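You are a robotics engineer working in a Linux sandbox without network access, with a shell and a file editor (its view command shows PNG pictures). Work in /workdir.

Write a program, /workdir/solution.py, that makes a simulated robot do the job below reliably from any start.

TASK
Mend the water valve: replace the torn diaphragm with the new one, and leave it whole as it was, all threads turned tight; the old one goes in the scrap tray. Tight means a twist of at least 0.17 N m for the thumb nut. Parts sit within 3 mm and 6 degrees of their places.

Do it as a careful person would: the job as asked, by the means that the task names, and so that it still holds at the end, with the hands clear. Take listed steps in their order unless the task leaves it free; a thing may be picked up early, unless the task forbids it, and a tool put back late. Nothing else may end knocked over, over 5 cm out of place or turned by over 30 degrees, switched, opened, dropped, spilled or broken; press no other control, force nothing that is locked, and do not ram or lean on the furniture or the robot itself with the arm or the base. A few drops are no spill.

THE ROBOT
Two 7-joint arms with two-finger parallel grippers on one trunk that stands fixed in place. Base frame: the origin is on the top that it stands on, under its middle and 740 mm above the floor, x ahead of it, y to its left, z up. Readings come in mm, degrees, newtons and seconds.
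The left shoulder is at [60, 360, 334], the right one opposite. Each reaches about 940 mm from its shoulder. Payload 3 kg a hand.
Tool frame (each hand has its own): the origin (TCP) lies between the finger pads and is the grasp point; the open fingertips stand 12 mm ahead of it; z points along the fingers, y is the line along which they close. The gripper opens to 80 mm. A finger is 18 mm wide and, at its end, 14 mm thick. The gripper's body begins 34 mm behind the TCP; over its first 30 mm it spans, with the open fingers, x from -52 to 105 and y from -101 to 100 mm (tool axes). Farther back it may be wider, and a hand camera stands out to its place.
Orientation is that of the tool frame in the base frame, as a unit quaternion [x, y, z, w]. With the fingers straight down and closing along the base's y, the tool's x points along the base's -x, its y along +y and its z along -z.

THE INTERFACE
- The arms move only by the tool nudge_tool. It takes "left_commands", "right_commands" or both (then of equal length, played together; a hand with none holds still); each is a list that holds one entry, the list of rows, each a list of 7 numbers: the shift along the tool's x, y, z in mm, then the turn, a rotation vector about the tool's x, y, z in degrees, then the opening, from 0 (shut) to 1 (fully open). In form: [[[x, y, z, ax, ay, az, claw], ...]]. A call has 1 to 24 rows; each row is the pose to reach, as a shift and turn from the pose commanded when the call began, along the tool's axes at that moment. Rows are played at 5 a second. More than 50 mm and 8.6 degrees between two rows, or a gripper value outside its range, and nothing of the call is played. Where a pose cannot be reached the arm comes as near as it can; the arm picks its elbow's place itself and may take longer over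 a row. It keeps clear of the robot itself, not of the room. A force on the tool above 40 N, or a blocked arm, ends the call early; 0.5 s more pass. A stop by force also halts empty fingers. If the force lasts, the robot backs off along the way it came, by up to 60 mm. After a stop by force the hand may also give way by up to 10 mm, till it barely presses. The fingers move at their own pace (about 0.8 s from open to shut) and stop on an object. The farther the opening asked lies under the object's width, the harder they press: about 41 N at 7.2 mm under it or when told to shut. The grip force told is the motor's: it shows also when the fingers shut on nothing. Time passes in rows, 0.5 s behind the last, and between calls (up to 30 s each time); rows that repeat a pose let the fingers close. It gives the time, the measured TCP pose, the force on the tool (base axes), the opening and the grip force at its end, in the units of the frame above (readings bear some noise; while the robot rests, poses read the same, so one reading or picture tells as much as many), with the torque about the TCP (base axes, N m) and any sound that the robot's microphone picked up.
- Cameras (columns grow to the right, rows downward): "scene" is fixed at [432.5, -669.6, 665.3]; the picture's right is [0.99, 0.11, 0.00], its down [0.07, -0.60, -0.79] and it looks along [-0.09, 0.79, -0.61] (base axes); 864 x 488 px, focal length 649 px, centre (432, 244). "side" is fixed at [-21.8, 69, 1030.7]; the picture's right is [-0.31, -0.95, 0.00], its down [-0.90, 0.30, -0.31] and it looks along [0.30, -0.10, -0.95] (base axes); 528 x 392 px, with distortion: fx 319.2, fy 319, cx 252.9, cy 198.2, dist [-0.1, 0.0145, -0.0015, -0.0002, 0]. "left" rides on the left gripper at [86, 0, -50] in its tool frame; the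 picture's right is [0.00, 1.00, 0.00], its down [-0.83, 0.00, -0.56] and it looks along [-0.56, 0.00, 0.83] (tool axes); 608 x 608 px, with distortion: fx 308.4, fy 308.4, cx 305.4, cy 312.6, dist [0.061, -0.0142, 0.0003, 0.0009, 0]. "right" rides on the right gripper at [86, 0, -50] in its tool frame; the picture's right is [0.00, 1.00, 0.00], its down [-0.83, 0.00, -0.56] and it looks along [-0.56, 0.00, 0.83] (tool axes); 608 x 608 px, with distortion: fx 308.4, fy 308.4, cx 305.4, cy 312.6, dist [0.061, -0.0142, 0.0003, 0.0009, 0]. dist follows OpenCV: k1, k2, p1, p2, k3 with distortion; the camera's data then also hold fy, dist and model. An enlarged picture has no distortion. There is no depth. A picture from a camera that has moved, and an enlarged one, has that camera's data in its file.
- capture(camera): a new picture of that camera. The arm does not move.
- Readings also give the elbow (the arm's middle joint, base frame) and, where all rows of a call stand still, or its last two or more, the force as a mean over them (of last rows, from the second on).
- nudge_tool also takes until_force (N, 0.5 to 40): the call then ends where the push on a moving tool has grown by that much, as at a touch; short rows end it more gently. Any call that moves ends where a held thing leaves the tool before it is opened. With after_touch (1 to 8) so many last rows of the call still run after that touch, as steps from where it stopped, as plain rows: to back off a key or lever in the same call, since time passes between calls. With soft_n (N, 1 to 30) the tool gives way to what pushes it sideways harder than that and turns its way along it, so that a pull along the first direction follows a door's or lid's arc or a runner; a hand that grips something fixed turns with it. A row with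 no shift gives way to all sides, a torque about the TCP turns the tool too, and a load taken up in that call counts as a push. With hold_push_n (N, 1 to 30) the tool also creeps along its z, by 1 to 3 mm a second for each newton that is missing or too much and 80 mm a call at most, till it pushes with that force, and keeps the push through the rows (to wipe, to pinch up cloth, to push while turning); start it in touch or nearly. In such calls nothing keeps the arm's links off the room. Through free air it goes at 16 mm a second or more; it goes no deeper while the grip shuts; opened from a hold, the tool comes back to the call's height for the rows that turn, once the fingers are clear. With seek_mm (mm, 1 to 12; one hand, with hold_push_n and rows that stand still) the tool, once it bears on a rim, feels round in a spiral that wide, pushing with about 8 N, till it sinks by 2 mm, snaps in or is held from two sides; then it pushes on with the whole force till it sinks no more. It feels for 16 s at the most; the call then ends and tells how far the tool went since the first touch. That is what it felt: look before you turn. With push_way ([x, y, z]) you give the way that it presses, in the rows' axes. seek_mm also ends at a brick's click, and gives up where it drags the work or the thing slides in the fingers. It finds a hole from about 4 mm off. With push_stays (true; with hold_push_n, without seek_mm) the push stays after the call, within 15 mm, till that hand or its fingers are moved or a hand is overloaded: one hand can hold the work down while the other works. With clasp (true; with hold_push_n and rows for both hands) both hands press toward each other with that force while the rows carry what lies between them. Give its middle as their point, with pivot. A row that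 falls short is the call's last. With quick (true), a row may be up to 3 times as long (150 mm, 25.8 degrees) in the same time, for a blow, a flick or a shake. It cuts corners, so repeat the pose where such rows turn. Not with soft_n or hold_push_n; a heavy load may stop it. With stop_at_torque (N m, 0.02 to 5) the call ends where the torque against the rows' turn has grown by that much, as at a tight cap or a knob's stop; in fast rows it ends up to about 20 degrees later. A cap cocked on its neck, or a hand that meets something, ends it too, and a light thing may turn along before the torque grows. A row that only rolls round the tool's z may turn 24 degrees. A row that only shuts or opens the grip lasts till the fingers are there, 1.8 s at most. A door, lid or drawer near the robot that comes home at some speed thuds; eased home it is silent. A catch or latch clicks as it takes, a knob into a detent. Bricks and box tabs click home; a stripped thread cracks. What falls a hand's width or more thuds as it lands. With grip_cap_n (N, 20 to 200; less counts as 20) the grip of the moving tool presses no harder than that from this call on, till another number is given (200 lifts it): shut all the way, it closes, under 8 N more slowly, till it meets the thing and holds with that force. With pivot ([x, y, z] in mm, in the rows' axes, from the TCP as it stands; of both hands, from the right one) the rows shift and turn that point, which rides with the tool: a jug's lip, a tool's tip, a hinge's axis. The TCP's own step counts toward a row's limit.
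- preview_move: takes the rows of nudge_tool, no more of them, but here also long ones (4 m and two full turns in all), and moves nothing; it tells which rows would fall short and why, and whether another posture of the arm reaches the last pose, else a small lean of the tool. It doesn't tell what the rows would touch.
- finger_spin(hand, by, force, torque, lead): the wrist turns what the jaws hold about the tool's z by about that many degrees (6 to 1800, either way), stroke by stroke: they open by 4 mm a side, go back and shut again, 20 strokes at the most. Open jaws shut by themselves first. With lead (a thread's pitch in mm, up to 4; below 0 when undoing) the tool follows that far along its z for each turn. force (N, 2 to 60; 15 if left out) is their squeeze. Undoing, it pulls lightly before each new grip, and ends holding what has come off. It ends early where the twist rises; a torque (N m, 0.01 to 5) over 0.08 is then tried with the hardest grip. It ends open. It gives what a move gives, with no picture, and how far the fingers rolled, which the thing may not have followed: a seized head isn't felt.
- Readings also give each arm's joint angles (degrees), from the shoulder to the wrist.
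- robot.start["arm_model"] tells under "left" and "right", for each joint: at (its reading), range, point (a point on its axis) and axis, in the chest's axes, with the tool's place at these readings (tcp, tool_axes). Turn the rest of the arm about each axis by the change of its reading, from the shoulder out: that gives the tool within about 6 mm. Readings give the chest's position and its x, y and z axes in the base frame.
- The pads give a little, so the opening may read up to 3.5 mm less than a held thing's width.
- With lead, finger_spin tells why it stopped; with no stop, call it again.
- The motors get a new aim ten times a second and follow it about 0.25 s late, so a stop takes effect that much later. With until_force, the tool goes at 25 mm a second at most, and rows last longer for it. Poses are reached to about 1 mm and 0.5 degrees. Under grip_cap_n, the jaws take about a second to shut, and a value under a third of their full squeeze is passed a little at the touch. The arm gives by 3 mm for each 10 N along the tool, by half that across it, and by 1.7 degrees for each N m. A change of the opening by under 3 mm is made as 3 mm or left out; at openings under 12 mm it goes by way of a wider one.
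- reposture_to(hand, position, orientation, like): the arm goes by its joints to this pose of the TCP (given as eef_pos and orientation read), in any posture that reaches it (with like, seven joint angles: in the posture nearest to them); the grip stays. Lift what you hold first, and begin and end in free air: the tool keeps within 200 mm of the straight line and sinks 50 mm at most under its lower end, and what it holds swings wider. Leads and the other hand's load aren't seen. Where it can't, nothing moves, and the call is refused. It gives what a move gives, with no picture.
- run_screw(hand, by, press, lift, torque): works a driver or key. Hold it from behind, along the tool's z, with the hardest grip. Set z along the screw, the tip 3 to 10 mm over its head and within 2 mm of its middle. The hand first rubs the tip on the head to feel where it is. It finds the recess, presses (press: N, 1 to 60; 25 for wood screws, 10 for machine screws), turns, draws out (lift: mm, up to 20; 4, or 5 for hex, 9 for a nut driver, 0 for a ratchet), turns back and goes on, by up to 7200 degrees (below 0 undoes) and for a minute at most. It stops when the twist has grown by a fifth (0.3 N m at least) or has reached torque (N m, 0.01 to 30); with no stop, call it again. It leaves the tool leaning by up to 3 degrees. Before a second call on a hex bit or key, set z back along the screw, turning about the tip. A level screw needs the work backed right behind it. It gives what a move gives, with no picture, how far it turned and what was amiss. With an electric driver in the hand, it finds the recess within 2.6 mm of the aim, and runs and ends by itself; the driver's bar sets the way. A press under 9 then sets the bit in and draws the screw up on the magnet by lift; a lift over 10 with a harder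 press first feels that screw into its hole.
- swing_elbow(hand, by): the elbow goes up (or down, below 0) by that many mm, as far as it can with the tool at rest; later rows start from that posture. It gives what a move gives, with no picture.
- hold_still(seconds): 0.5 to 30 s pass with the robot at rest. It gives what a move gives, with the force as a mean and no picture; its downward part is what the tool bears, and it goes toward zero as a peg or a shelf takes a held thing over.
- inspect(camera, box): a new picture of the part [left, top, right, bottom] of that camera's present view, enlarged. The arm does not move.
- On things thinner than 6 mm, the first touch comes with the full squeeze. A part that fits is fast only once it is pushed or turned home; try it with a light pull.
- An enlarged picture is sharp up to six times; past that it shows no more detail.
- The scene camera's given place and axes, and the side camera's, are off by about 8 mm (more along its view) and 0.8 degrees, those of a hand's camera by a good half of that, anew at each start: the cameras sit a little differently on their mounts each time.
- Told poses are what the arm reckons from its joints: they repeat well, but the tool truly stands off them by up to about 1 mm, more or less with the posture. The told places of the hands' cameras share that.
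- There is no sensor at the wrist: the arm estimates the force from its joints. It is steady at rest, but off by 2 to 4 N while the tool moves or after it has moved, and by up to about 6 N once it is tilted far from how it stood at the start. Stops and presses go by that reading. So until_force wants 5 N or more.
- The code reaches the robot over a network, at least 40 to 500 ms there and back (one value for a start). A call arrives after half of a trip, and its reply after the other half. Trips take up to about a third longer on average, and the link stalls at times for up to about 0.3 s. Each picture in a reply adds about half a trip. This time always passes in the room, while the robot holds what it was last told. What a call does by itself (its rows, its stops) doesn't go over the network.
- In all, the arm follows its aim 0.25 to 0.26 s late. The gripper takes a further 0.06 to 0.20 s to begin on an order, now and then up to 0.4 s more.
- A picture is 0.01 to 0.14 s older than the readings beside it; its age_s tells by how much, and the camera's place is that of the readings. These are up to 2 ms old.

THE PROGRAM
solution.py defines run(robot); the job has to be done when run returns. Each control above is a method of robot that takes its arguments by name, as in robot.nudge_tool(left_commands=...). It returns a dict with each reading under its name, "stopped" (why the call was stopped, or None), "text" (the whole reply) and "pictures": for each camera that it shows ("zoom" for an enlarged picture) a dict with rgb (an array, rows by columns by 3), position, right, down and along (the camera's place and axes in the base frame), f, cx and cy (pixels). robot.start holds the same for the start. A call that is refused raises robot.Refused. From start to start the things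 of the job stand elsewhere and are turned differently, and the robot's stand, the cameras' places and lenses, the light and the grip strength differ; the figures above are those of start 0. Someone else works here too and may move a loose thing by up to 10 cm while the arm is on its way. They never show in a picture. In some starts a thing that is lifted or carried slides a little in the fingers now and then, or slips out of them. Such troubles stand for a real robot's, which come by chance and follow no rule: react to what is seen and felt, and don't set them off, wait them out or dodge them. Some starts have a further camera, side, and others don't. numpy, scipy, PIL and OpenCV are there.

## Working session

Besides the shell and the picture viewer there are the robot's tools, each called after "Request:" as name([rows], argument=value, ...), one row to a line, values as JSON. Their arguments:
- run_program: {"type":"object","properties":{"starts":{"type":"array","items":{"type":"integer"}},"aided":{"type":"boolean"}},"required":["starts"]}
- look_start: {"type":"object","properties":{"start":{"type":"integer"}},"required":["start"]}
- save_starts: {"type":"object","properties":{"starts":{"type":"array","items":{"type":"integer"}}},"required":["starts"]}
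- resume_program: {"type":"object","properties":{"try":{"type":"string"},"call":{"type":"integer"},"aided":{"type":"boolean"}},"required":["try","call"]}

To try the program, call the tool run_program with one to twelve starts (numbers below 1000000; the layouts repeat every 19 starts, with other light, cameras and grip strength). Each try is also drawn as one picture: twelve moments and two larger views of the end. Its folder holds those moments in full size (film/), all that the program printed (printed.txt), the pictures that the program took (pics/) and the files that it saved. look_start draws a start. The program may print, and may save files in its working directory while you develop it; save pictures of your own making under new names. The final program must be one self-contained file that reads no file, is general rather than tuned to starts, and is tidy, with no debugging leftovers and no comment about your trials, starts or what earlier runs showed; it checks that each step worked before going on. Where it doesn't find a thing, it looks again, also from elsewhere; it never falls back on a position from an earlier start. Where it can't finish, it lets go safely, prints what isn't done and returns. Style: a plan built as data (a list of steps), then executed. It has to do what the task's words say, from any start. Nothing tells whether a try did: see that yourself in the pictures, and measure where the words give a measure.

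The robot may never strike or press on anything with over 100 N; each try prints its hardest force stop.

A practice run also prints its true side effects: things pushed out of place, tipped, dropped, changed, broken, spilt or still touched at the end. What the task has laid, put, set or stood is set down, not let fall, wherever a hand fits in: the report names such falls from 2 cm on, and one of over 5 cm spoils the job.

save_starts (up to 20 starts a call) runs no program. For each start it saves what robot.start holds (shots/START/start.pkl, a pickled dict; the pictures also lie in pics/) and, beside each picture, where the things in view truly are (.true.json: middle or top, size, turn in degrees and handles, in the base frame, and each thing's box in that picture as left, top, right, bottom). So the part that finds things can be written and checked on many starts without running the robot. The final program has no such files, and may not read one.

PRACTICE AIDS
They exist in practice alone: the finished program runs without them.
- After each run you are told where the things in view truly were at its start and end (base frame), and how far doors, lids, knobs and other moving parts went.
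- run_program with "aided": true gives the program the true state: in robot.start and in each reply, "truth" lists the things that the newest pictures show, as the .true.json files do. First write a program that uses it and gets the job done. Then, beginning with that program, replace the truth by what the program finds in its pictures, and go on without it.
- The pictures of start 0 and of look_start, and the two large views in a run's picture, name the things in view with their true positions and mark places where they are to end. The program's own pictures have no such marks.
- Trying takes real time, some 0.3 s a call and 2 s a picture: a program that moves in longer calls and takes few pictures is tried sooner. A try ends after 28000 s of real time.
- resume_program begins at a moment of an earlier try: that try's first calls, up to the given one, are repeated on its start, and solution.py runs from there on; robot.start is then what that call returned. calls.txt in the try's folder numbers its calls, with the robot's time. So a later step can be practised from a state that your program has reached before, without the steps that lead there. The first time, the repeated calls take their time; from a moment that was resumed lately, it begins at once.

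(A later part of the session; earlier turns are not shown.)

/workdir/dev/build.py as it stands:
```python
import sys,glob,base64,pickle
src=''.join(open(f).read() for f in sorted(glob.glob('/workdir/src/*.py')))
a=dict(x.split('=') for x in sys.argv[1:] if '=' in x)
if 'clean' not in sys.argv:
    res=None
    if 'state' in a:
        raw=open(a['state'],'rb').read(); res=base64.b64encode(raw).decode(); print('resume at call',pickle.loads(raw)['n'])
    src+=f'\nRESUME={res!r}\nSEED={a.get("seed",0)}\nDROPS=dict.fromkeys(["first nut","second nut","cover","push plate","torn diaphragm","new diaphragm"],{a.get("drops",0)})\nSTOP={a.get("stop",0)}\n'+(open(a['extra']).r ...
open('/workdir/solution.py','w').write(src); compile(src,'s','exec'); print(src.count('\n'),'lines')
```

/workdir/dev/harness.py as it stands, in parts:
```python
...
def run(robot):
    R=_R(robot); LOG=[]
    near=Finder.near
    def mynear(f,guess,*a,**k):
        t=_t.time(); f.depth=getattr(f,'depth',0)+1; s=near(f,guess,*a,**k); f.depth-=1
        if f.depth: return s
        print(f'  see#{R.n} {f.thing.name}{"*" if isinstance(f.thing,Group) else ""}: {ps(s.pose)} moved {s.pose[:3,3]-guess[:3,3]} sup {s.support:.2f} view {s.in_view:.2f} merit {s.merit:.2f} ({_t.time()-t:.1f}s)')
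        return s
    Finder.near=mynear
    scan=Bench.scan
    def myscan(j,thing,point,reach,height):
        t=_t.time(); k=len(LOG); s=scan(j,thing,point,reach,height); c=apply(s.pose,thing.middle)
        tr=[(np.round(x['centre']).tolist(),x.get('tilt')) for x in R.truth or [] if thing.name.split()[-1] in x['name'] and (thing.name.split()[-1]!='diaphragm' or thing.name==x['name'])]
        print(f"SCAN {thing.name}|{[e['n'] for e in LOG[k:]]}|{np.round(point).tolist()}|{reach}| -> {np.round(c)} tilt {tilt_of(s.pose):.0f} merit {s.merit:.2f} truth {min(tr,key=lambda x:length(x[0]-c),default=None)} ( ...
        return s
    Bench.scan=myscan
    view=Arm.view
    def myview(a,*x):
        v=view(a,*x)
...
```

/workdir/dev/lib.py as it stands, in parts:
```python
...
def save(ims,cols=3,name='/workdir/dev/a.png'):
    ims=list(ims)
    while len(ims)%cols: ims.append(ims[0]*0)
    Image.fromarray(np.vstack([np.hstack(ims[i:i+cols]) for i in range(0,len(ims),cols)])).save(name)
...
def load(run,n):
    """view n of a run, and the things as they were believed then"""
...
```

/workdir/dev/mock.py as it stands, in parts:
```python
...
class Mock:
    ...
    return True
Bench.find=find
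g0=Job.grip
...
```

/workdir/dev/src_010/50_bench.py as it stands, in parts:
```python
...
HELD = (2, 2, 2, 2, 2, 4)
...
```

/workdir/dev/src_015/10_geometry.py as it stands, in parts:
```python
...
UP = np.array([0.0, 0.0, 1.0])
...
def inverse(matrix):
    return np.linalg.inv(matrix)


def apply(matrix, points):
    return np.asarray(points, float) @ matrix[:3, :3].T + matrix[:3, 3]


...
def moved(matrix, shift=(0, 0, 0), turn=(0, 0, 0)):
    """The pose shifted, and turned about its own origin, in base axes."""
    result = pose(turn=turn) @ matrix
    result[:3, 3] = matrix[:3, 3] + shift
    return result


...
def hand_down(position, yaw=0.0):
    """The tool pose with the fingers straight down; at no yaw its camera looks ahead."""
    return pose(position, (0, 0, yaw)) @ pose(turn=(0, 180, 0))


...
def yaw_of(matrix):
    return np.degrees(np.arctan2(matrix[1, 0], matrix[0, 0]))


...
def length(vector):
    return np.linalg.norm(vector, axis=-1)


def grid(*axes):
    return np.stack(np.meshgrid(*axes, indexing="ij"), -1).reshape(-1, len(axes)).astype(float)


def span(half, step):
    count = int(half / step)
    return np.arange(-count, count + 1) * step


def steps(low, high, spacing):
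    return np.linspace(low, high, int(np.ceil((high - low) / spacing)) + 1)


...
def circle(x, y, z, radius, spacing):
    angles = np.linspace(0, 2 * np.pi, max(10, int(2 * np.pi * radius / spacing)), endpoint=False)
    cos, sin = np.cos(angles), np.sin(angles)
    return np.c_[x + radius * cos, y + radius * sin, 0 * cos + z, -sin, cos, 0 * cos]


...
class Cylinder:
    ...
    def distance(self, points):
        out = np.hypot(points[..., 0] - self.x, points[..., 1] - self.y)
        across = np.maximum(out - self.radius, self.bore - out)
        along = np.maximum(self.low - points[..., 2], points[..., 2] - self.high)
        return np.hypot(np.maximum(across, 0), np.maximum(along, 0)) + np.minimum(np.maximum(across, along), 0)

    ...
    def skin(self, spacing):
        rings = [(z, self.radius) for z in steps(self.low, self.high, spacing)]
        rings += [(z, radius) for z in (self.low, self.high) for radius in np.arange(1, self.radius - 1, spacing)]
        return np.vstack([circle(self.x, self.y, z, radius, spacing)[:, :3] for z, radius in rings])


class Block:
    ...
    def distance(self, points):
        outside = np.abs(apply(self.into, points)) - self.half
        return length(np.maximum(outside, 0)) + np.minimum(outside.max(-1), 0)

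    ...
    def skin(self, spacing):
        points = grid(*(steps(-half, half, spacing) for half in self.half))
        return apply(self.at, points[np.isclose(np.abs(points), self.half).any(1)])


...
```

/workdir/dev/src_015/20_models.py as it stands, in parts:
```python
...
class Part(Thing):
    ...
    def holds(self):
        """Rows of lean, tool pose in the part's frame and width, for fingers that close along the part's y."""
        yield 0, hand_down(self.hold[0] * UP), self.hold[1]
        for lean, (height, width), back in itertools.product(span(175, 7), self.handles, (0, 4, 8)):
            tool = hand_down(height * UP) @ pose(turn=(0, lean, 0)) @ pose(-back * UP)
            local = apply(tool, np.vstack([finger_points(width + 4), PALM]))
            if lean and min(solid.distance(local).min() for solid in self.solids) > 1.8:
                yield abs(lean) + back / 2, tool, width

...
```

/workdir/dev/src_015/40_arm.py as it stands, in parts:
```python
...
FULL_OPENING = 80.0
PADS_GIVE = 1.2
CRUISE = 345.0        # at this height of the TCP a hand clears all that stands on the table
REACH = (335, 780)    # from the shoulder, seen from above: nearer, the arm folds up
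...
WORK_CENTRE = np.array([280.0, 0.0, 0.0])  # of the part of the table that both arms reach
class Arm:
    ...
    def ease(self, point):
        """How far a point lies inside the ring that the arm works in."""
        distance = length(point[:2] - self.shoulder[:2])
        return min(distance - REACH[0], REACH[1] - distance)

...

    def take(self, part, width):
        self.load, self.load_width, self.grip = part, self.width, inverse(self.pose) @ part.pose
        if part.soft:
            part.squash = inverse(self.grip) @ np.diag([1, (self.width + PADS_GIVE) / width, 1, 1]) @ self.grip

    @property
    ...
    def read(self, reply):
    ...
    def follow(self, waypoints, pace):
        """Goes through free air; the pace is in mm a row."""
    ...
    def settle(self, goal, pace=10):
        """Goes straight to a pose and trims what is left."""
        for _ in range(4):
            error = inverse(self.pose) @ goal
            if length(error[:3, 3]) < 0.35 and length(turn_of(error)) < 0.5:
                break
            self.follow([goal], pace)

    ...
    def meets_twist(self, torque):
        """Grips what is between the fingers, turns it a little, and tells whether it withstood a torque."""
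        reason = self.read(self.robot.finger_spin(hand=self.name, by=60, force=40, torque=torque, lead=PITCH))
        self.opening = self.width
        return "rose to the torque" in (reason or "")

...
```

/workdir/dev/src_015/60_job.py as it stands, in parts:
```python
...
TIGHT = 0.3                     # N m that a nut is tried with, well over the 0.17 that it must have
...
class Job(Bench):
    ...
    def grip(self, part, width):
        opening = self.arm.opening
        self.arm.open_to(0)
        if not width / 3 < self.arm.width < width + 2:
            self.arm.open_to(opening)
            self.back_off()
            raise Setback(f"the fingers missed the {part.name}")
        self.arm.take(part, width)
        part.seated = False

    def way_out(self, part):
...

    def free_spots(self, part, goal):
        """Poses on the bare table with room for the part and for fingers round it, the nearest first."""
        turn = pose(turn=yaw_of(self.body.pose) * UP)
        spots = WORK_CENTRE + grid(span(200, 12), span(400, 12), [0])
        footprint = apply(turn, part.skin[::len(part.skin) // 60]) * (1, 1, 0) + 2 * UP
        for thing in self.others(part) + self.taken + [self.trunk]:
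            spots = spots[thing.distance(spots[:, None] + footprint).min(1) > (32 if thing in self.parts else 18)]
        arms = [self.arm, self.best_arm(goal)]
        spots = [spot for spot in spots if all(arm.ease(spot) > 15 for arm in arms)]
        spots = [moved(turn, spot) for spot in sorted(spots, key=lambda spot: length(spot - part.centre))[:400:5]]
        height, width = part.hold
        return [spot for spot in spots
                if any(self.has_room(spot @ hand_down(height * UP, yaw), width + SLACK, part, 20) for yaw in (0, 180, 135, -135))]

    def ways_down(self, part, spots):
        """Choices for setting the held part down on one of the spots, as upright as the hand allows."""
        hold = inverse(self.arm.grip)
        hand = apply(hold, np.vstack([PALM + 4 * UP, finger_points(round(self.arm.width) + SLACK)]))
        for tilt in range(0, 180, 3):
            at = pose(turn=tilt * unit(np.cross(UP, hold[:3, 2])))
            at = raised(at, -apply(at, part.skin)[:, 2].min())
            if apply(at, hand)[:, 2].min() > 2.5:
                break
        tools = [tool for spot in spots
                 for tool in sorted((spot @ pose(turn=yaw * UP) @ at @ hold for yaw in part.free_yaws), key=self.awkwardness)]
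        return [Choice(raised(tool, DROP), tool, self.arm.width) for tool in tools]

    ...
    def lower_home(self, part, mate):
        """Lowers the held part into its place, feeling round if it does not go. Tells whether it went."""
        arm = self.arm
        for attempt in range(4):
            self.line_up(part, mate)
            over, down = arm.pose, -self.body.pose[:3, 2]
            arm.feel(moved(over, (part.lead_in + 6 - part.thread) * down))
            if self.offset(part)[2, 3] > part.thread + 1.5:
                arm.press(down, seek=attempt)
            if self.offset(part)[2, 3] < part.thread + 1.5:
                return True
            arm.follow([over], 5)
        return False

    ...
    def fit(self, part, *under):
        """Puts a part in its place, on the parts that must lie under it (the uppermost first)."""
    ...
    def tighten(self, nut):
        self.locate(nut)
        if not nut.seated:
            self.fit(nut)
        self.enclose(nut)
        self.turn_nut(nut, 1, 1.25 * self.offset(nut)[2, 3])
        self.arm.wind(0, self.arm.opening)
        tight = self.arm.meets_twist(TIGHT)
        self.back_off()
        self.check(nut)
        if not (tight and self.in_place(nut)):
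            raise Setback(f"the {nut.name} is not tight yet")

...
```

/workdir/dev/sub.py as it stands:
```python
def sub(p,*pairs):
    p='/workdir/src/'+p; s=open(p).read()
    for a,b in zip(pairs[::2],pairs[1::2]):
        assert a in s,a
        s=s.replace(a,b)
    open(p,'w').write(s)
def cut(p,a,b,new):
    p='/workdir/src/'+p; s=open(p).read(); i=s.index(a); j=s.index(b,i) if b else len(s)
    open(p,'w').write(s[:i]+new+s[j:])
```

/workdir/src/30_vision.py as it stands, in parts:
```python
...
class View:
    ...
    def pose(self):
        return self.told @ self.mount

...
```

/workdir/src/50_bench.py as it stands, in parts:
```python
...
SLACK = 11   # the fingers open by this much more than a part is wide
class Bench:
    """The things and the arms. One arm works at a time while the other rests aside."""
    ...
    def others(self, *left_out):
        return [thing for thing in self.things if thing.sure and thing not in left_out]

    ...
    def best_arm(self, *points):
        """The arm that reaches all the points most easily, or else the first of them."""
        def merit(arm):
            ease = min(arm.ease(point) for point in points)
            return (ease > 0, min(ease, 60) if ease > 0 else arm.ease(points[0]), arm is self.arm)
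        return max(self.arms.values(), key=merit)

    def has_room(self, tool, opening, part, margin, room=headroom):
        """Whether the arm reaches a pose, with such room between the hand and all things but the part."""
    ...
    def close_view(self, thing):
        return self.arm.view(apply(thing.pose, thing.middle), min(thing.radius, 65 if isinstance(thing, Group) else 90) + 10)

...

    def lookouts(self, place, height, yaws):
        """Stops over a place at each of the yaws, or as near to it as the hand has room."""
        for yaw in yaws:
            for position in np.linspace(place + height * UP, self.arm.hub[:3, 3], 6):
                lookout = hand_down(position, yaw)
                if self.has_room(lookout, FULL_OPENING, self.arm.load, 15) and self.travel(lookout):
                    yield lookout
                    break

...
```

```bash
cd /workdir && dev/lb 015_start19 305 508 150 | grep -v preview | awk 'NR<=75'; dev/lb 015_start19 305 508 250 | grep preview | sed -E 's/#[0-9]+//; s/row [0-9]+//; s/short by [^;]*//; s/it does with.*//' | sort | uniq -c
```

```text
 #308 r n24 [-3.4 -312.0 -4.1 9.3 -1.0 41.2 0.0] -> [223.2 363.1 66.1] yaw 137.2 lean 12.2 w 9.9 F [0.2 -1.0 0.4] q [36 72 58 78 -55 55 -39]
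 #309 r n23 [15.4 -4.0 54.4 0.5 0.3 0 0.0] {'until_force': 6} -> [227.0 363.6 26.0] yaw 137.4 lean 12.2 w 9.8 F [0.3 -0.7 -0.7] q [37 76 55 76 -56 52 
 #310 r n1 [0 0 0 0 0 0 0.3] -> [227.1 363.6 26.1] yaw 137.4 lean 12.2 w 20.8 F [0.2 -0.6 -0.2] q [37 76 55 76 -56 52 -40]
 #311 r n3 [0 0 -40 0 0 0 0.3] -> [232.7 358.3 66.4] yaw 137.5 lean 12.2 w 20.8 F [1.2 -1.3 0.2] q [35 71 57 80 -54 54 -40]
 see#312 new diaphragm: [227.52 362.14 3.2 ] [-0.39 2.21 15.26] moved [-3.32 1.52 -5.16] sup 0.42 view 1.00
 #313 r n7 [-58.7 0.2 -272.3 0 0 0 0.3] -> [233.1 358.0 204.8] yaw 137.4 lean 12.2 w 20.8 F [0.6 -1.0 -1.4] q [27 72 78 79 -62 72 -36] right hand out 
 #314 repos r n1 [0] {'hand': 'right'} -> [279.7 -0.1 345.5] yaw 103.4 lean 0.2 w 20.8 F [0.3 -0.9 0.0] q [58 -22 0 140 0 62 -45] 
 #318 r n17 [-144.9 -14.5 58.5 -0.1 0.1 81.7 0.3] -> [259.9 143.9 286.3] yaw 21.8 lean 0.4 w 20.8 F [1.3 -1.1 -1.1] q [53 2 15 123 0 55 47]
 #322 r n16 [-18.3 70.7 28.4 0.4 -0.1 -99.9 0.3] -> [250.3 216.7 258.5] yaw 121.8 lean 0.1 w 20.8 F [0.2 -1.9 0.3] q [54 15 20 111 -6 55 -46]
 #327 r n18 [66.9 29.7 -28.4 0 -0.1 -99.8 0.3] -> [260.6 144.1 286.6] yaw -138.6 lean 0.2 w 20.8 F [0.5 0.9 -0.5] q [42 2 26 123 -1 55 -152]
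 see#328 new diaphragm: [226.77 364.36 0.09] [ 0.02 0.02 -0. ] moved [-4.11 3.79 0.09] sup 0.84 view 0.93
SCAN new diaphragm|[319 323 328]|[231.0 361.0 20.0]|130| -> [227. 364. 8.] tilt 0
fit new diaphragm: the new diaphragm has to be gripped anew
 #378 r n17 [136.5 -172.5 229.7 10 -26.9 40.6 0.3] -> [249.0 364.1 57.8] yaw -179.9 lean 28.1 w 20.8 F [0.5 -0.4 0.1] q [49 73 40 56 -13 70 -108]
 see#379 new diaphragm: [226.97 363.42 0.45] [0.06 0.08 0. ] moved [ 0.2 -0.94 0.45] sup 0.93 view 1.00
 #380 r n1 [0 0 0 0 0 0 0.3] -> [248.8 364.0 56.7] yaw 180.0 lean 28.0 w 24.8 F [0.6 -0.6 -0.1] q [49 73 39 55 -13 70 -108]
 #381 r n1 [0.1 0.6 8.7 0.1 0 0 0.3] -> [244.7 363.3 48.7] yaw 179.9 lean 28.0 w 24.8 F [0.5 -0.3 -0.5] q [49 73 39 56 -13 69 -108]
 #382 r n12 [0 -0.2 29.7 0.2 0 -0.1 0.3] {'until_force': 10} -> [230.9 363.4 22.3] yaw 180.0 lean 28.0 w 24.8 F [0.9 -1.7 0.0] q [50 75 39 57 -13 66 -
 #383 r n1 [0 0 0 0 0 0 0.0] -> [231.1 363.4 22.3] yaw -179.8 lean 28.4 w 9.6 F [1.0 -1.7 -0.2] q [50 75 39 57 -13 66 -108]
 #384 r n17 [-19.0 -0.2 -35.2 0 0 0 0.0] {'until_force': 15} -> [231.0 362.9 62.6] yaw -179.8 lean 28.4 w 9.8 F [1.0 -1.0 -2.9] q [48 70 40 61 -12 67 
 #386 r n24 [-15.7 311.8 -33.8 -0.4 0.1 0.1 0.0] -> [232.6 51.5 98.6] yaw -180.0 lean 28.2 w 9.6 F [0.7 0.8 -0.6] q [-22 69 76 134 -52 60 -86]
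 #387 r n1 [9.0 0.4 14.6 0.2 -0.1 -0.1 0.0] -> [234.3 50.9 81.3] yaw -179.8 lean 27.9 w 9.6 F [0.7 -0.5 -0.2] q [-21 69 73 134 -54 58 -86]
 see#388 valve body*: [228.98 51.58 46.71] [-0.91 0.12 0.02] moved [-0.5 0.71 0.11] sup 0.65 view 0.88
 see#389 new diaphragm: [236.55 51.55 60.81] [ 0.32 -0.95 -0.4 ] moved [6.2 0.67 1.39] sup 0.61 view 0.85
 see#389 new diaphragm: [234.67 51.47 60.21] [-0.79 -1.19 -6.43] moved [4.32 0.59 0.78] sup 0.66 view 0.82
 #390 r n2 [0.3 -0.2 11.7 0 -1.3 0 0.0] -> [228.3 51.0 71.0] yaw -179.7 lean 29.0 w 9.6 F [1.1 -0.3 -0.4] q [-20 70 72 134 -55 57 -87]
 #391 r n1 [0.8 -0.1 -0.2 -0.1 -0.2 0.2 0.0] -> [229.4 51.3 71.2] yaw -179.9 lean 29.4 w 9.6 F [1.7 -0.5 -1.2] q [-20 70 72 133 -54 58 -87]
 #392 r n1 [-0.1 0.2 0.5 0.3 0.3 0 0.0] -> [229.5 51.3 71.2] yaw -179.9 lean 29.4 w 9.6 F [1.7 -0.3 -1.1] q [-20 70 72 133 -54 58 -87]
 #393 r n1 [-0.2 0.2 0.5 0.3 0.3 0 0.0] -> [228.4 51.0 70.0] yaw 179.7 lean 29.0 w 9.6 F [1.5 -0.4 -1.2] q [-20 70 72 134 -55 57 -86]
 see#394 valve body*: [229.27 51.6 46.81] [-0.91 0.14 -0.03] moved [0.29 0.02 0.1 ] sup 0.61 view 0.84
 see#395 new diaphragm: [229.15 51.82 48.98] [-0.97 -0.15 -9.19] moved [0.76 0.25 0.08] sup 0.65 view 0.82
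 #396 r n1 [-0.2 0.2 -0.8 0.1 -0.2 0 0.0] -> [228.6 51.0 70.8] yaw 179.8 lean 29.0 w 9.4 F [1.2 -0.9 -1.5] q [-20 70 72 134 -55 57 -86]
 #397 r n4 [4.8 0.2 8.8 0 0 0 0.0] {'until_force': 6} -> [230.3 51.2 66.7] yaw 179.8 lean 29.0 w 9.8 F [1.3 -0.6 0.3] q [-20 70 71 134 -55 57 -87] row
 #398 r n10 [0 0 0 0 0 0 0.0] {'hold_push_n': 8 'soft_n': 2} -> [230.4 51.0 66.6] yaw 179.8 lean 29.0 w 9.8 F [2.1 -0.7 7.9] q [-20 70 71 134 -55 56 -
 #399 r n1 [-3.6 0 -2.8 -0.3 0 -0.1 0.0] -> [227.7 49.9 67.5] yaw -179.8 lean 29.0 w 9.8 F [0.8 -0.5 -0.9] q [-20 70 71 134 -55 57 -87]
 see#400 valve body*: [229.04 51.47 46.78] [-0.84 0.17 -0.01] moved [-0.23 -0.13 -0.03] sup 0.66 view 0.84
 see#401 new diaphragm: [224.19 49.92 46.37] [-0.72 -0.18 -8.15] moved [-4.25 -0.84 -0.11] sup 0.42 view 0.80
 see#401 new diaphragm: [229.38 50.48 46.91] [ 0.42 3.48 -1.03] moved [ 0.94 -0.29 0.42] sup 0.60 view 0.85
 #402 r n1 [-2.7 -1.5 -1.7 -1.2 3.3 0.5 0.0] -> [226.1 51.9 71.2] yaw 179.2 lean 25.9 w 9.6 F [0.2 -1.0 -1.8] q [-18 68 72 134 -56 57 -84]
 #403 r n1 [0.5 0.5 0.8 -0.1 0.2 -0.3 0.0] -> [226.6 51.4 69.9] yaw -179.9 lean 25.6 w 9.4 F [-0.2 -1.5 -1.7] q [-18 68 72 134 -56 56 -84]
 #404 r n1 [-0.5 0 -0.1 -0.2 -0.1 0.4 0.0] -> [226.7 51.5 69.8] yaw 179.7 lean 25.7 w 9.4 F [-0.2 -1.2 -0.8] q [-18 68 72 134 -56 57 -84]
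 #405 r n1 [-0.7 0.1 -0.2 0.3 0 0 0.0] -> [225.2 51.1 70.8] yaw 179.3 lean 26.0 w 9.6 F [1.0 -1.3 -1.2] q [-18 68 72 134 -56 56 -84]
 see#406 valve body*: [228.91 51.42 46.93] [-0.8 0.16 0.01] moved [-0.14 -0.05 0.14] sup 0.62 view 0.84
 see#407 new diaphragm: [227.43 51.1 50.29] [-0.9 0.56 -0.67] moved [-0.51 -0.12 -0.03] sup 0.58 view 0.85
 see#407 new diaphragm: [227.41 51.1 50.29] [-0.9 0.56 -0.75] moved [-0.53 -0.11 -0.03] sup 0.60 view 0.85
 #408 r n1 [1.4 -0.3 -0.3 0.1 0.4 0 0.0] -> [226.6 51.3 69.6] yaw 179.3 lean 25.3 w 9.6 F [-0.3 -0.5 -0.8] q [-18 67 72 134 -56 56 -84]
 #409 r n1 [-0.4 -0.1 -0.7 0.2 -0.3 -0.1 0.0] -> [227.3 51.6 70.6] yaw 179.5 lean 25.7 w 9.4 F [0.2 -0.9 -1.4] q [-19 68 72 134 -56 56 -84]
 #410 r n1 [-0.6 0.2 0.5 -0.2 0 0.1 0.0] -> [225.8 51.8 70.5] yaw 179.5 lean 25.7 w 9.6 F [0.3 -1.1 -1.2] q [-18 68 72 135 -56 56 -84]
 #411 r n1 [0.7 0.4 -0.3 -0.1 0 0.1 0.0] -> [226.4 51.0 70.6] yaw 179.3 lean 25.3 w 9.6 F [0.3 -0.7 -1.3] q [-18 67 72 135 -56 56 -84]
 see#412 valve body*: [228.86 51.3 46.79] [-0.8 0.13 -0. ] moved [-0.04 -0.11 -0.13] sup 0.62 view 0.84
 see#413 new diaphragm: [228.8 50.93 49.89] [-0.92 -0.48 -0.79] moved [-0.07 -0.03 -0.23] sup 0.64 view 0.85
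 see#413 new diaphragm: [228.79 50.93 49.86] [-0.94 -0.2 -0.71] moved [-0.08 -0.03 -0.26] sup 0.62 view 0.86
 #414 r n1 [0.2 -0.4 0 0.1 -0.3 -0.1 0.0] -> [226.6 51.7 70.3] yaw 179.2 lean 26.0 w 9.4 F [-0.7 -0.8 -0.7] q [-18 68 72 134 -56 57 -84]
 #415 r n1 [-0.1 0.3 -0.2 0.1 0.4 -0.1 0.0] -> [226.6 51.5 70.3] yaw 179.5 lean 25.7 w 9.4 F [0.2 -1.2 -1.1] q [-18 68 72 134 -56 56 -84]
 #416 r n4 [4.3 0 9.0 0 0 0 0.0] {'until_force': 6} -> [227.2 52.3 67.4] yaw 179.5 lean 25.7 w 9.9 F [1.2 0.3 -1.4] q [-18 68 71 134 -56 56 -84] row 4
 #417 r n10 [0 0 0 0 0 0 0.0] {'hold_push_n': 8 'seek_mm': 2} -> [234.0 49.8 63.9] yaw 178.5 lean 25.5 w 9.9 F [-3.7 2.1 7.5] q [-19 67 70 134 -56 55 
 #418 r n1 [0 0 0 0 0 0 0.3] -> [234.0 49.7 63.9] yaw 178.5 lean 25.5 w 21.0 F [0.1 0.1 -1.0] q [-19 67 70 134 -56 55 -84]
 #419 r n3 [0 0 -40 0 0 0 0.3] -> [253.4 48.9 97.2] yaw 178.5 lean 25.5 w 21.0 F [-0.2 -0.4 -1.2] q [-22 66 75 134 -52 59 -87]
 see#420 valve body*: [224.71 51.66 46.58] [-0.23 -0.27 -0.64] moved [-4.15 0.36 -0.21] sup 0.38 view 1.00
 see#421 new diaphragm: [231.41 50.32 42.76] [ 0.73 0.09 -1.81] moved [-4.89 0.38 -0.39] sup 0.80 view 0.83
fit new diaphragm: the new diaphragm does not sit in its place
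 #422 r n7 [-106.8 1.8 -223.6 0 0 0 0.3] -> [251.7 50.2 344.8] yaw 178.0 lean 25.3 w 21.0 F [1.1 -0.1 -1.8] q [-31 60 107 125 -31 83 -84]
 #423 repos r n1 [0] {'hand': 'right'} -> [280 0.2 345.1] yaw 103.6 lean 0.2 w 21.0 F [0.7 0.1 -1.7] q [59 -22 0 140 0 62 -45] 
 #425 r n18 [-60.2 36.1 244.1 0.5 -0.8 -74.5 0.3] -> [230.7 50.5 100.8] yaw 178.1 lean 0.9 w 21.0 F [0.8 -0.9 -0.4] q [69 10 -1 148 2 21 -112]
 see#426 new diaphragm: [230.41 50.1 42.13] [ 1.03 0.14 -1.81] moved [-1. -0.22 -0.62] sup 0.87 view 0.88
 #427 r n1 [0 0 0 0 0 0 0.3] -> [230.9 50.1 101.0] yaw 178.1 lean 0.8 w 25.0 F [0.8 -0.9 -1.1] q [69 10 -1 148 2 21 -112]
 #428 r n2 [-0.3 0.9 10.9 -0.1 0.1 -0.1 0.3] -> [230.5 49.6 89.9] yaw 178.1 lean 0.9 w 25.0 F [0.4 -1.0 -0.7] q [72 11 -4 148 4 20 -114]
 #429 r n12 [0.1 0.3 29.8 -0.2 0.1 -0.1 0.3] {'until_force': 10} -> [230.9 49.4 60.0] yaw 178.3 lean 0.6 w 25.0 F [0.3 -0.5 -0.3] q [71 17 -3 148 5 15
 #430 r n1 [-0.5 -0.4 -0.1 0.2 0 0.1 0.3] -> [230 50.5 60.3] yaw 178.3 lean 0.7 w 25.0 F [1.0 -0.5 -0.2] q [72 17 -3 147 5 15 -114]
 #431 r n1 [0.5 0.7 0.2 0 -0.1 0.1 0.3] -> [230.8 49.4 60.2] yaw 178.3 lean 0.7 w 25.0 F [0.4 0.1 -0.4] q [71 17 -3 148 5 15 -114]
 #432 r n1 [-0.4 -0.4 0.1 0 0 0.1 0.3] -> [230.8 49.5 60.2] yaw 178.3 lean 0.7 w 25.0 F [0.1 0.2 -0.6] q [71 17 -3 148 5 15 -114]
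 #433 r n1 [-0.4 -0.3 0.1 0 0 0.1 0.3] -> [229.4 49.6 60.0] yaw 178.3 lean 0.7 w 25.0 F [0.8 0 -0.9] q [72 17 -3 148 5 15 -114]
 #434 r n1 [0 0 0 0 0 0 0.0] -> [229.5 49.6 60.0] yaw 177.8 lean 0.6 w 10.2 F [0.8 0 -0.7] q [72 17 -3 148 5 15 -114]
 #435 r n17 [-0.1 -0.4 -40 0 0 0 0.0] {'until_force': 15} -> [229.4 50.1 99.8] yaw 177.8 lean 0.7 w 10.2 F [-0.1 -0.5 -1.9] q [72 10 -4 148 3 21 -112]
 see#436 new diaphragm: [231.7 50.59 83.04] [ 1.06 -0.56 -1.92] moved [ 1.35 -0.04 1.1 ] sup 0.75 view 0.78
      2   preview (: the arm is stretched; ; no clear posture reaches the last pose from here; 
     51   preview (: the arm would meet the other arm; ; another posture of the arm reaches the last pose)
      1   preview (: the arm would meet the other arm; ; no clear posture reaches the last pose from here)
     19   preview (: the arm would meet the other arm; ; no clear posture reaches the last pose from here; 
      3   preview (: the arm would meet the robot's body; ; another posture of the arm reaches the last pose)
      2   preview (: the arm would meet the robot's body; ; no clear posture reaches the last pose from here; 
```

```bash
cd /workdir && cat > dev/t7.py <<'E'
exec(open('/workdir/dev/mock.py').read().split("if __name__")[0])
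def draw(j,spots=(),more=()):
    im=np.full((760,1100,3),255,np.uint8)
    px=lambda p:(int(550-p[1]),int(720-p[0]))
    for t in j.things+[j.trunk]:
        if t.pose is None: continue
        P=apply(t.pose,t.skin); P=P[P[:,2]<200]
        for p in P: cv2.circle(im,px(p),1,(0,0,0) if t not in j.parts else (200,0,0),-1)
    for a in j.arms.values():
        for r in REACH: cv2.circle(im,px(a.shoulder),r,(0,0,255),1)
    for s in spots: cv2.circle(im,px(s[:3,3]),4,(0,160,0),-1)
    for s in more: cv2.circle(im,px(s),2,(255,140,0),-1)
    return im
if __name__=='__main__':
    ims=[]
    for run,k in (('015_start19',0),('015_start36',17)):
        st=pickle.load(open(f'/workdir/runs/{run}/state12.pkl','rb')); M=Mock(k); j=Job(M)
        for t in j.things: t.pose,t.sure,t.seated=st['things'][t.name]
        p=j.parts[-1]; j.arm=j.best_arm(p.centre,j.body.centre); old=p.pose; p.pose=j.body.pose
        s=j.free_spots(p,j.body.centre); p.pose=old; print(j.arm.name,len(s)); ims.append(draw(j,s))
    save(ims,2)
E
python dev/t7.py
```

```text
right 18
left 6
```

View /workdir/dev/a.png

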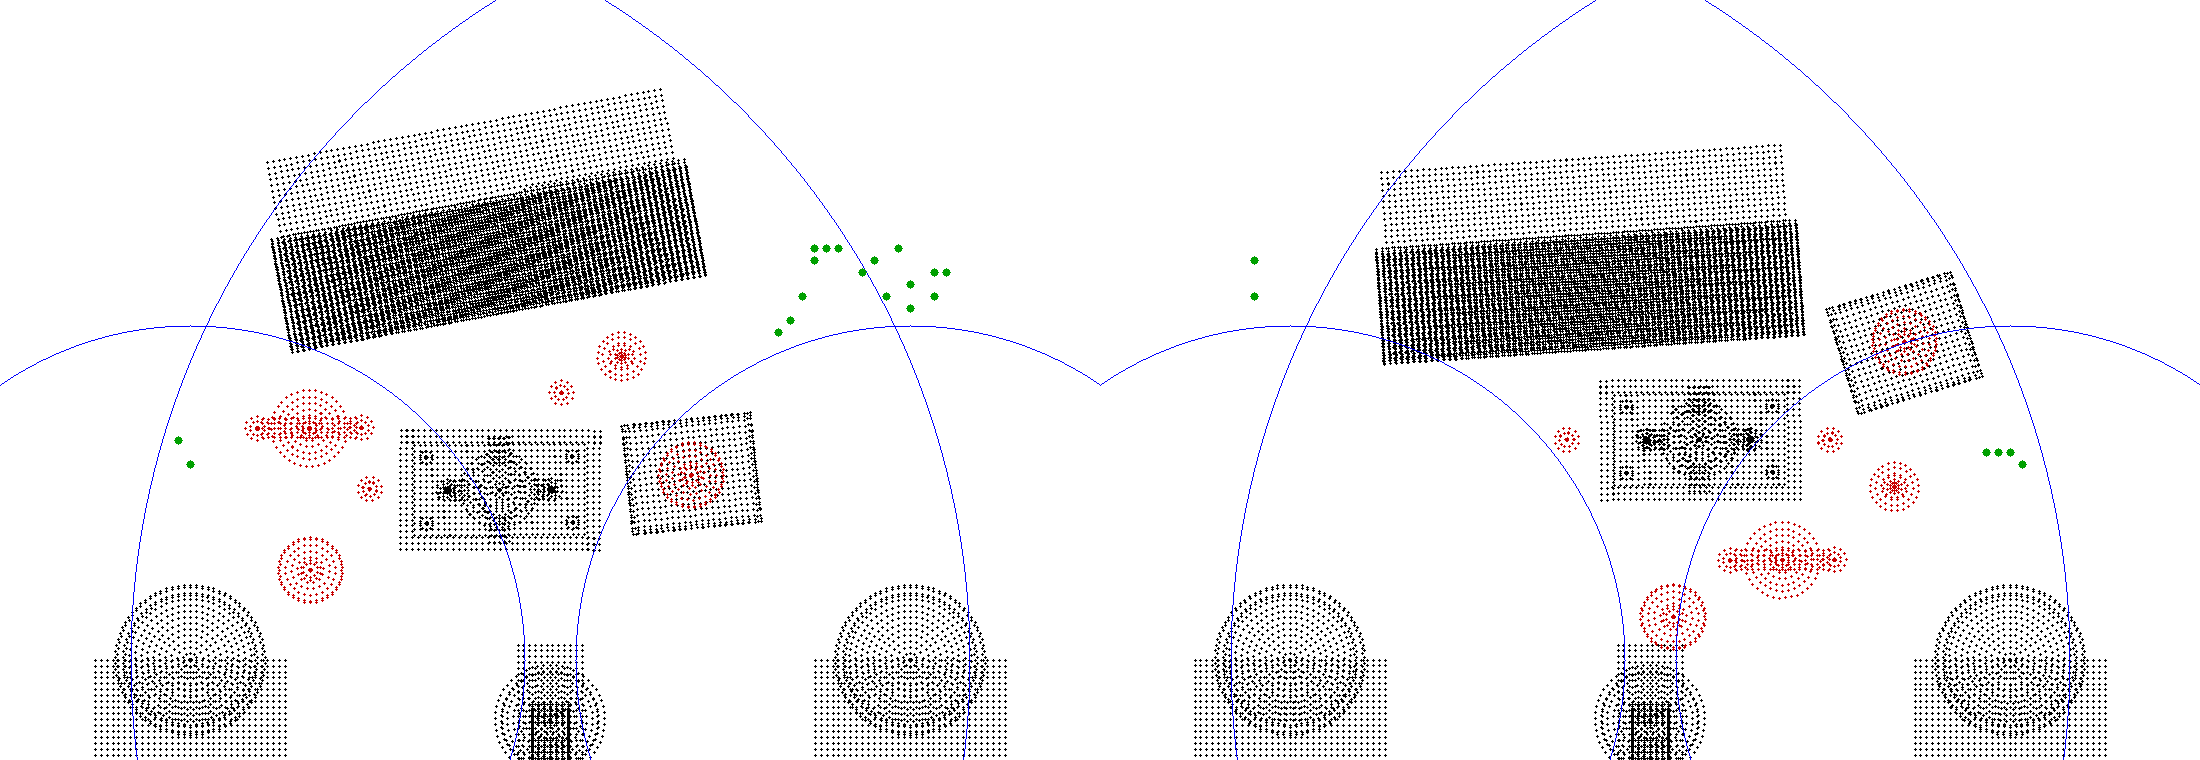

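```bash
cd /workdir && cat > dev/e.py <<'E'
exec(open('/workdir/dev/sub.py').read())
sub('40_arm.py','PADS_GIVE = 1.2\n','',
'''    def take(self, part, width):
        self.load, self.load_width, self.grip = part, self.width, inverse(self.pose) @ part.pose
        if part.soft:
            part.squash = inverse(self.grip) @ np.diag([1, (self.width + PADS_GIVE) / width, 1, 1]) @ self.grip
''','''    def take(self, part):
        self.load, self.load_width, self.grip = part, self.width, inverse(self.pose) @ part.pose

    def squash(self, share):
        """Notes that the fingers squash the load to this share of its width."""
        self.load.squash = inverse(self.grip) @ np.diag([1, share, 1, 1]) @ self.grip
''')
sub('50_bench.py','''    def lookouts(self''','''    def gauge(self, part):
        """Sees how much the fingers squash the soft part that they have just gripped."""
        finder = self.finder(part, [self.close_view(part)])

        def sighting(share):
            self.arm.squash(share)
            return finder.fit(part.pose, HELD, 2)
        self.arm.squash(max(steps(0.7, 1, 0.01), key=sighting))

    def lookouts(self''')
sub('60_job.py','''        self.arm.take(part, width)
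        part.seated = False
''','''        self.arm.take(part)
        part.seated = False
        if part.soft:
            self.gauge(part)
''',
'''            arm.follow([over], 5)
        return False''','''            arm.settle(over, 5)
        return False''',
'tight = self.arm.meets_twist(TIGHT)','tight = any(self.arm.meets_twist(TIGHT) for _ in range(3))')
cut('60_job.py','    def free_spots','    def ways_down','''    def free_spots(self, part, goal):
        """Poses on the bare table with room for the part and for fingers round it, the handiest first."""
        turn = pose(turn=yaw_of(self.body.pose) * UP)
        places = WORK_CENTRE + grid(span(240, 12), span(450, 12), [0])
        footprint = apply(turn, part.skin[::len(part.skin) // 60]) * (1, 1, 0) + 2 * UP
        for thing in self.others(part) + self.taken + [self.trunk]:
            places = places[thing.distance(places[:, None] + footprint).min(1) > (32 if thing in self.parts else 18)]
        arms = [self.arm, self.best_arm(goal)]

        def cost(place):
            stretch = max(length(place[:2] - arm.shoulder[:2]) for arm in arms) - EASY_REACH
            return length(place - part.centre) + 4 * max(0, stretch)
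        (height, width), spots = part.hold, []
        for place in sorted(places, key=cost):
            spot = moved(turn, place)
            if (len(spots) < 25 and all(arm.ease(place) > 15 for arm in arms)
                    and all(length(place - other[:3, 3]) > 30 for other in spots)
                    and any(self.has_room(spot @ hand_down(height * UP, yaw), width + SLACK, part, 20)
                            for yaw in (0, 180, 135, -135))):
                spots.append(spot)
        return spots

''')
sub('40_arm.py','WRIST =','EASY_REACH = 650      # farther, it may have to lean round the other arm\nWRIST =')
sub('20_models.py','self.handles, (0, 4, 8))','self.handles, range(0, 10, 2))')
E
python dev/e.py && python dev/t7.py && (python dev/mock.py 0 1 2 3 4 5 6 7 8 9 > /tmp/m1.txt & python dev/mock.py 10 11 12 13 14 15 16 17 18 > /tmp/m2.txt; wait; cat /tmp/m1.txt /tmp/m2.txt | grep -v mended | sed -E 's/y-?[0-9]+//g' | cut -c1-520)
```

```text
right 25
left 13Traceback (most recent call last):
  File "/workdir/dev/mock.py", line 61, in <module>
    L=layout(k); M=Mock(k); OUT=[]; D=[]; LF=leaflet(); LF.pose=L['leaflet']; t=time.time(); run(M); print(k,'rows',M.rows,'calls',M.calls,'cpu %.0f gap %.0f'%(time.time()-t,min(D)),' '.join(OUT),flush=True)
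                                                                                             ~~~^^^
  File "<string>", line 1619, in run
  File "<string>", line 1598, in take_step
  File "<string>", line 1416, in scrap
  File "<string>", line 1330, in pick
  File "/workdir/dev/mock.py", line 42, in grip
    g0(j,part,width)
    ~~^^^^^^^^^^^^^^
  File "<string>", line 1311, in grip
  File "<string>", line 1100, in gauge
  File "<string>", line 1064, in finder
  File "<string>", line 583, in __init__
AttributeError: 'types.SimpleNamespace' object has no attribute 'depth_map'
Traceback (most recent call last):
  File "/workdir/dev/mock.py", line 61, in <module>
    L=layout(k); M=Mock(k); OUT=[]; D=[]; LF=leaflet(); LF.pose=L['leaflet']; t=time.time(); run(M); print(k,'rows',M.rows,'calls',M.calls,'cpu %.0f gap %.0f'%(time.time()-t,min(D)),' '.join(OUT),flush=True)
                                                                                             ~~~^^^
  File "<string>", line 1619, in run
  File "<string>", line 1598, in take_step
  File "<string>", line 1416, in scrap
  File "<string>", line 1330, in pick
  File "/workdir/dev/mock.py", line 42, in grip
    g0(j,part,width)
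    ~~^^^^^^^^^^^^^^
  File "<string>", line 1311, in grip
  File "<string>", line 1100, in gauge
  File "<string>", line 1064, in finder
  File "<string>", line 583, in __init__
AttributeError: 'types.SimpleNamespace' object has no attribute 'depth_map'
```

View /workdir/start0/pics/000_side.png

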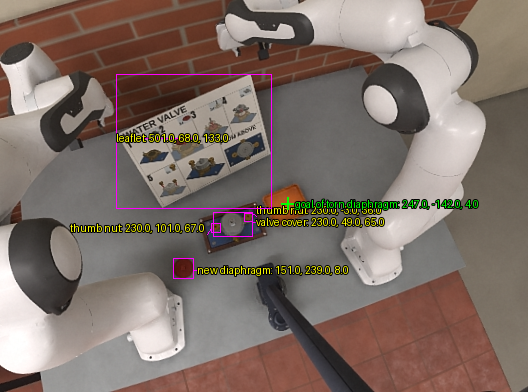

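```bash
cd /workdir && sed -i 's/^Bench.find=find/Bench.find=find; Bench.gauge=lambda j,p:None/' dev/mock.py && (python dev/mock.py 0 1 2 3 4 5 6 7 8 9 > /tmp/m1.txt & python dev/mock.py 10 11 12 13 14 15 16 17 18 > /tmp/m2.txt; wait; cat /tmp/m1.txt /tmp/m2.txt | grep -v mended | sed -E 's/y-?[0-9]+//g; s/(first|secon|cover|push |torn |new d)://g' | cut -c1-520)
```

```text
0 rows 2544 calls 303 cpu 20 gap 109 r(230,-3) r(328,-0) r(230,101) r(232,180) r(230,49) r(352,-96) r(230,49) r(328,156) l(230,49) l(247,-142) r(151,239) LEAN7 r(230,49) LEAN7 r(328,156) r(230,49) r(352,-96) r(230,49) r(328,0) r(230,-3) r(230,-3) r(232,180) r(230,101) r(230,101) r(230,-3)
1 rows 2578 calls 305 cpu 16 gap 127 r(280,47) r(280,-36) r(280,151) r(280,228) r(280,99) r(400,96) r(280,99) r(172,144) l(280,99) l(220,-168) r(113,212) LEAN7 r(280,99) LEAN7 r(172,144) r(280,99) r(400,96) r(280,99) r(280,-36) r(280,47) r(280,47) r(280,228) r(280,151) r(280,151) r(280,47)
2 rows 2729 calls 315 cpu 17 gap 128 r(280,-3) r(304,-84) r(280,101) r(280,180) r(280,49) r(400,48) r(280,49) r(172,96) l(280,49) l(239,-185) r(233,245) r(280,49) r(172,96) r(280,49) r(400,48) r(280,49) l(304,-84) l(280,-3) l(280,-3) r(280,180) r(280,101) r(280,101) r(280,-3)
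3 rows 2599 calls 306 cpu 19 gap 82 r(280,47) r(280,-36) r(280,151) r(292,228) r(280,99) r(160,132) r(280,99) r(388,0) l(280,99) l(195,-171) r(245,291) r(280,99) r(388,0) r(280,99) r(160,132) r(280,99) r(280,-36) r(280,47) r(280,47) r(292,228) r(280,151) r(280,151) r(280,47)
4 rows 2525 calls 301 cpu 19 gap 72 r(280,47) r(280,-36) r(280,151) r(328,228) r(280,99) r(160,132) r(280,99) r(352,-36) l(280,99) l(168,-157) r(289,294) r(280,99) r(352,-36) r(280,99) r(160,132) r(280,99) r(280,-36) r(280,47) r(280,47) r(328,228) r(280,151) r(280,151) r(280,47)
5 rows 2739 calls 309 cpu 19 gap 36 r(230,-3) r(220,180) r(230,101) r(232,240) r(230,49) r(448,-180) r(230,49) r(412,-300) l(230,49) l(321,-196) r(135,194) r(230,49) r(412,-300) r(230,49) r(448,-180) r(230,49) r(220,180) r(230,-3) r(230,-3) r(232,240) r(230,101) r(230,101) r(230,-3)
6 rows 2497 calls 298 cpu 17 gap 184 l(280,-153) l(280,-240) l(280,-49) l(280,36) l(280,-101) l(400,-96) l(280,-101) l(172,-144) l(280,-101) l(347,-333) l(377,75) l(280,-101) l(172,-144) l(280,-101) l(400,-96) l(280,-101) l(280,-240) l(280,-153) l(280,-153) l(280,36) l(280,-49) l(280,-49) l(280,-153)
7 rows 2691 calls 313 cpu 18 gap 116 l(280,-103) l(280,-180) l(280,1) l(280,84) l(280,-51) l(160,-84) l(280,-51) l(388,36) l(280,-51) l(250,-309) r(375,160) r(280,-51) l(388,36) l(280,-51) l(160,-84) l(280,-51) l(280,-180) l(280,-103) l(280,-103) r(280,84) r(280,1) r(280,1) l(280,-103)
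8 rows 2562 calls 304 cpu 18 gap 165 r(280,47) r(280,-36) r(280,151) r(268,228) r(280,99) r(400,96) r(280,99) r(172,144) l(280,99) l(182,-178) r(327,279) r(280,99) r(172,144) r(280,99) r(400,96) r(280,99) r(280,-36) r(280,47) r(280,47) r(268,228) r(280,151) r(280,151) r(280,47)
9 rows 2843 calls 322 cpu 23 gap 95 l(280,-53) l(280,-132) r(280,51) r(280,132) r(280,-1) r(400,-120) r(280,-1) r(352,132) l(280,-1) l(180,-189) r(115,102) LEAN14 r(281,-1) LEAN14 r(352,132) r(280,-1) r(400,-120) r(280,-1) l(280,-132) l(280,-53) l(280,-53) r(280,132) r(280,51) r(280,51) l(280,-53)
10 rows 2821 calls 321 cpu 19 gap 80 l(280,-53) l(280,-132) r(280,51) r(280,132) r(280,-1) r(160,24) r(280,-1) r(388,96) l(280,-1) l(243,-272) r(71,139) LEAN14 r(281,-1) LEAN14 r(388,96) r(280,-1) r(160,24) r(280,-1) l(280,-132) l(280,-53) l(280,-53) r(280,132) r(280,51) r(280,51) l(280,-53)
11 rows 2630 calls 309 cpu 16 gap 154 r(230,-3) r(280,-84) r(230,101) r(232,180) r(230,49) r(340,48) r(230,49) r(328,168) l(230,49) l(257,-247) r(86,126) LEAN14 r(231,49) LEAN14 r(328,168) r(230,49) r(340,48) r(230,49) l(280,-84) l(230,-3) l(230,-3) r(232,180) r(230,101) r(230,101) r(230,-3)
12 rows 2635 calls 309 cpu 18 gap 95 l(280,-103) l(280,-180) l(280,1) l(280,84) l(280,-51) l(160,-84) l(280,-51) l(388,24) l(280,-51) l(213,-289) r(304,180) r(280,-51) l(388,24) l(280,-51) l(160,-84) l(280,-51) l(280,-180) l(280,-103) l(280,-103) r(280,84) r(280,1) r(280,1) l(280,-103)
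13 rows 2601 calls 305 cpu 18 gap 99 l(280,-103) l(280,-180) l(280,1) l(280,84) l(280,-51) l(172,-168) l(280,-51) l(388,48) l(280,-51) l(324,-292) l(137,-42) LEAN14 l(279,-51) LEAN14 l(388,48) l(280,-51) l(172,-168) l(280,-51) l(280,-180) l(280,-103) l(280,-103) r(280,84) r(280,1) r(280,1) l(280,-103)
14 rows 2757 calls 318 cpu 18 gap 114 l(280,-53) l(280,-132) r(280,51) r(280,132) r(280,-1) r(160,24) r(280,-1) r(388,72) l(280,-1) l(262,-253) r(282,280) r(280,-1) r(388,72) r(280,-1) r(160,24) r(280,-1) l(280,-132) l(280,-53) l(280,-53) r(280,132) r(280,51) r(280,51) l(280,-53)
15 rows 2751 calls 317 cpu 20 gap 112 l(280,-103) l(184,-108) l(280,1) l(280,84) l(280,-51) l(160,0) l(280,-51) l(400,36) l(280,-51) l(332,-261) l(359,115) l(280,-51) l(400,36) l(280,-51) r(160,0) r(280,-51) l(184,-108) l(280,-103) l(280,-103) r(280,84) r(280,1) r(280,1) l(280,-103)
16 rows 2764 calls 318 cpu 17 gap 134 l(280,-53) l(280,-132) r(280,51) r(376,48) r(280,-1) r(160,24) r(280,-1) r(388,-24) l(280,-1) l(378,-268) r(271,179) r(280,-1) r(388,-24) r(280,-1) r(160,24) r(280,-1) l(280,-132) l(280,-53) l(280,-53) l(376,48) l(280,51) r(280,51) l(280,-53)
   !! unreachable left [260.48 -39.73  96.88] [ 39.51 147.45  -9.85]
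17 rows 2498 calls 300 cpu 20 gap 47 l(280,-103) l(280,-180) l(280,1) l(280,84) l(280,-51) l(160,-132) l(280,-51) l(220,-216) l(280,-51) l(376,-255) l(107,-22) LEAN28 SLOW2 l(277,-49) LEAN28 l(220,-216) l(280,-51) l(160,-132) l(280,-51) l(280,-180) l(280,-103) l(280,-103) r(280,84) r(280,1) r(280,1) l(280,-103)
18 rows 2817 calls 322 cpu 21 gap 60 l(280,-53) l(280,-132) r(280,51) r(280,132) r(280,-1) r(160,24) r(280,-1) r(352,132) l(280,-1) l(235,-288) r(241,277) r(280,-1) r(352,132) r(280,-1) r(160,24) r(280,-1) l(280,-132) l(280,-53) l(280,-53) r(280,132) r(280,51) r(280,51) l(280,-53)
```

```bash
cd /workdir && python - <<'E'
s=open('dev/harness.py').read()
s=s.replace("    scan=Bench.scan\n","""    gauge=Bench.gauge
    def mygauge(j,p): gauge(j,p); print(f'  gauge#{R.n} {np.linalg.det(p.squash):.2f}')
    Bench.gauge=mygauge
    scan=Bench.scan
""")
open('dev/harness.py','w').write(s)
E
python dev/build.py drops=1 seed=3 && cp -r src dev/src_016
```

```text
1711 lines
```

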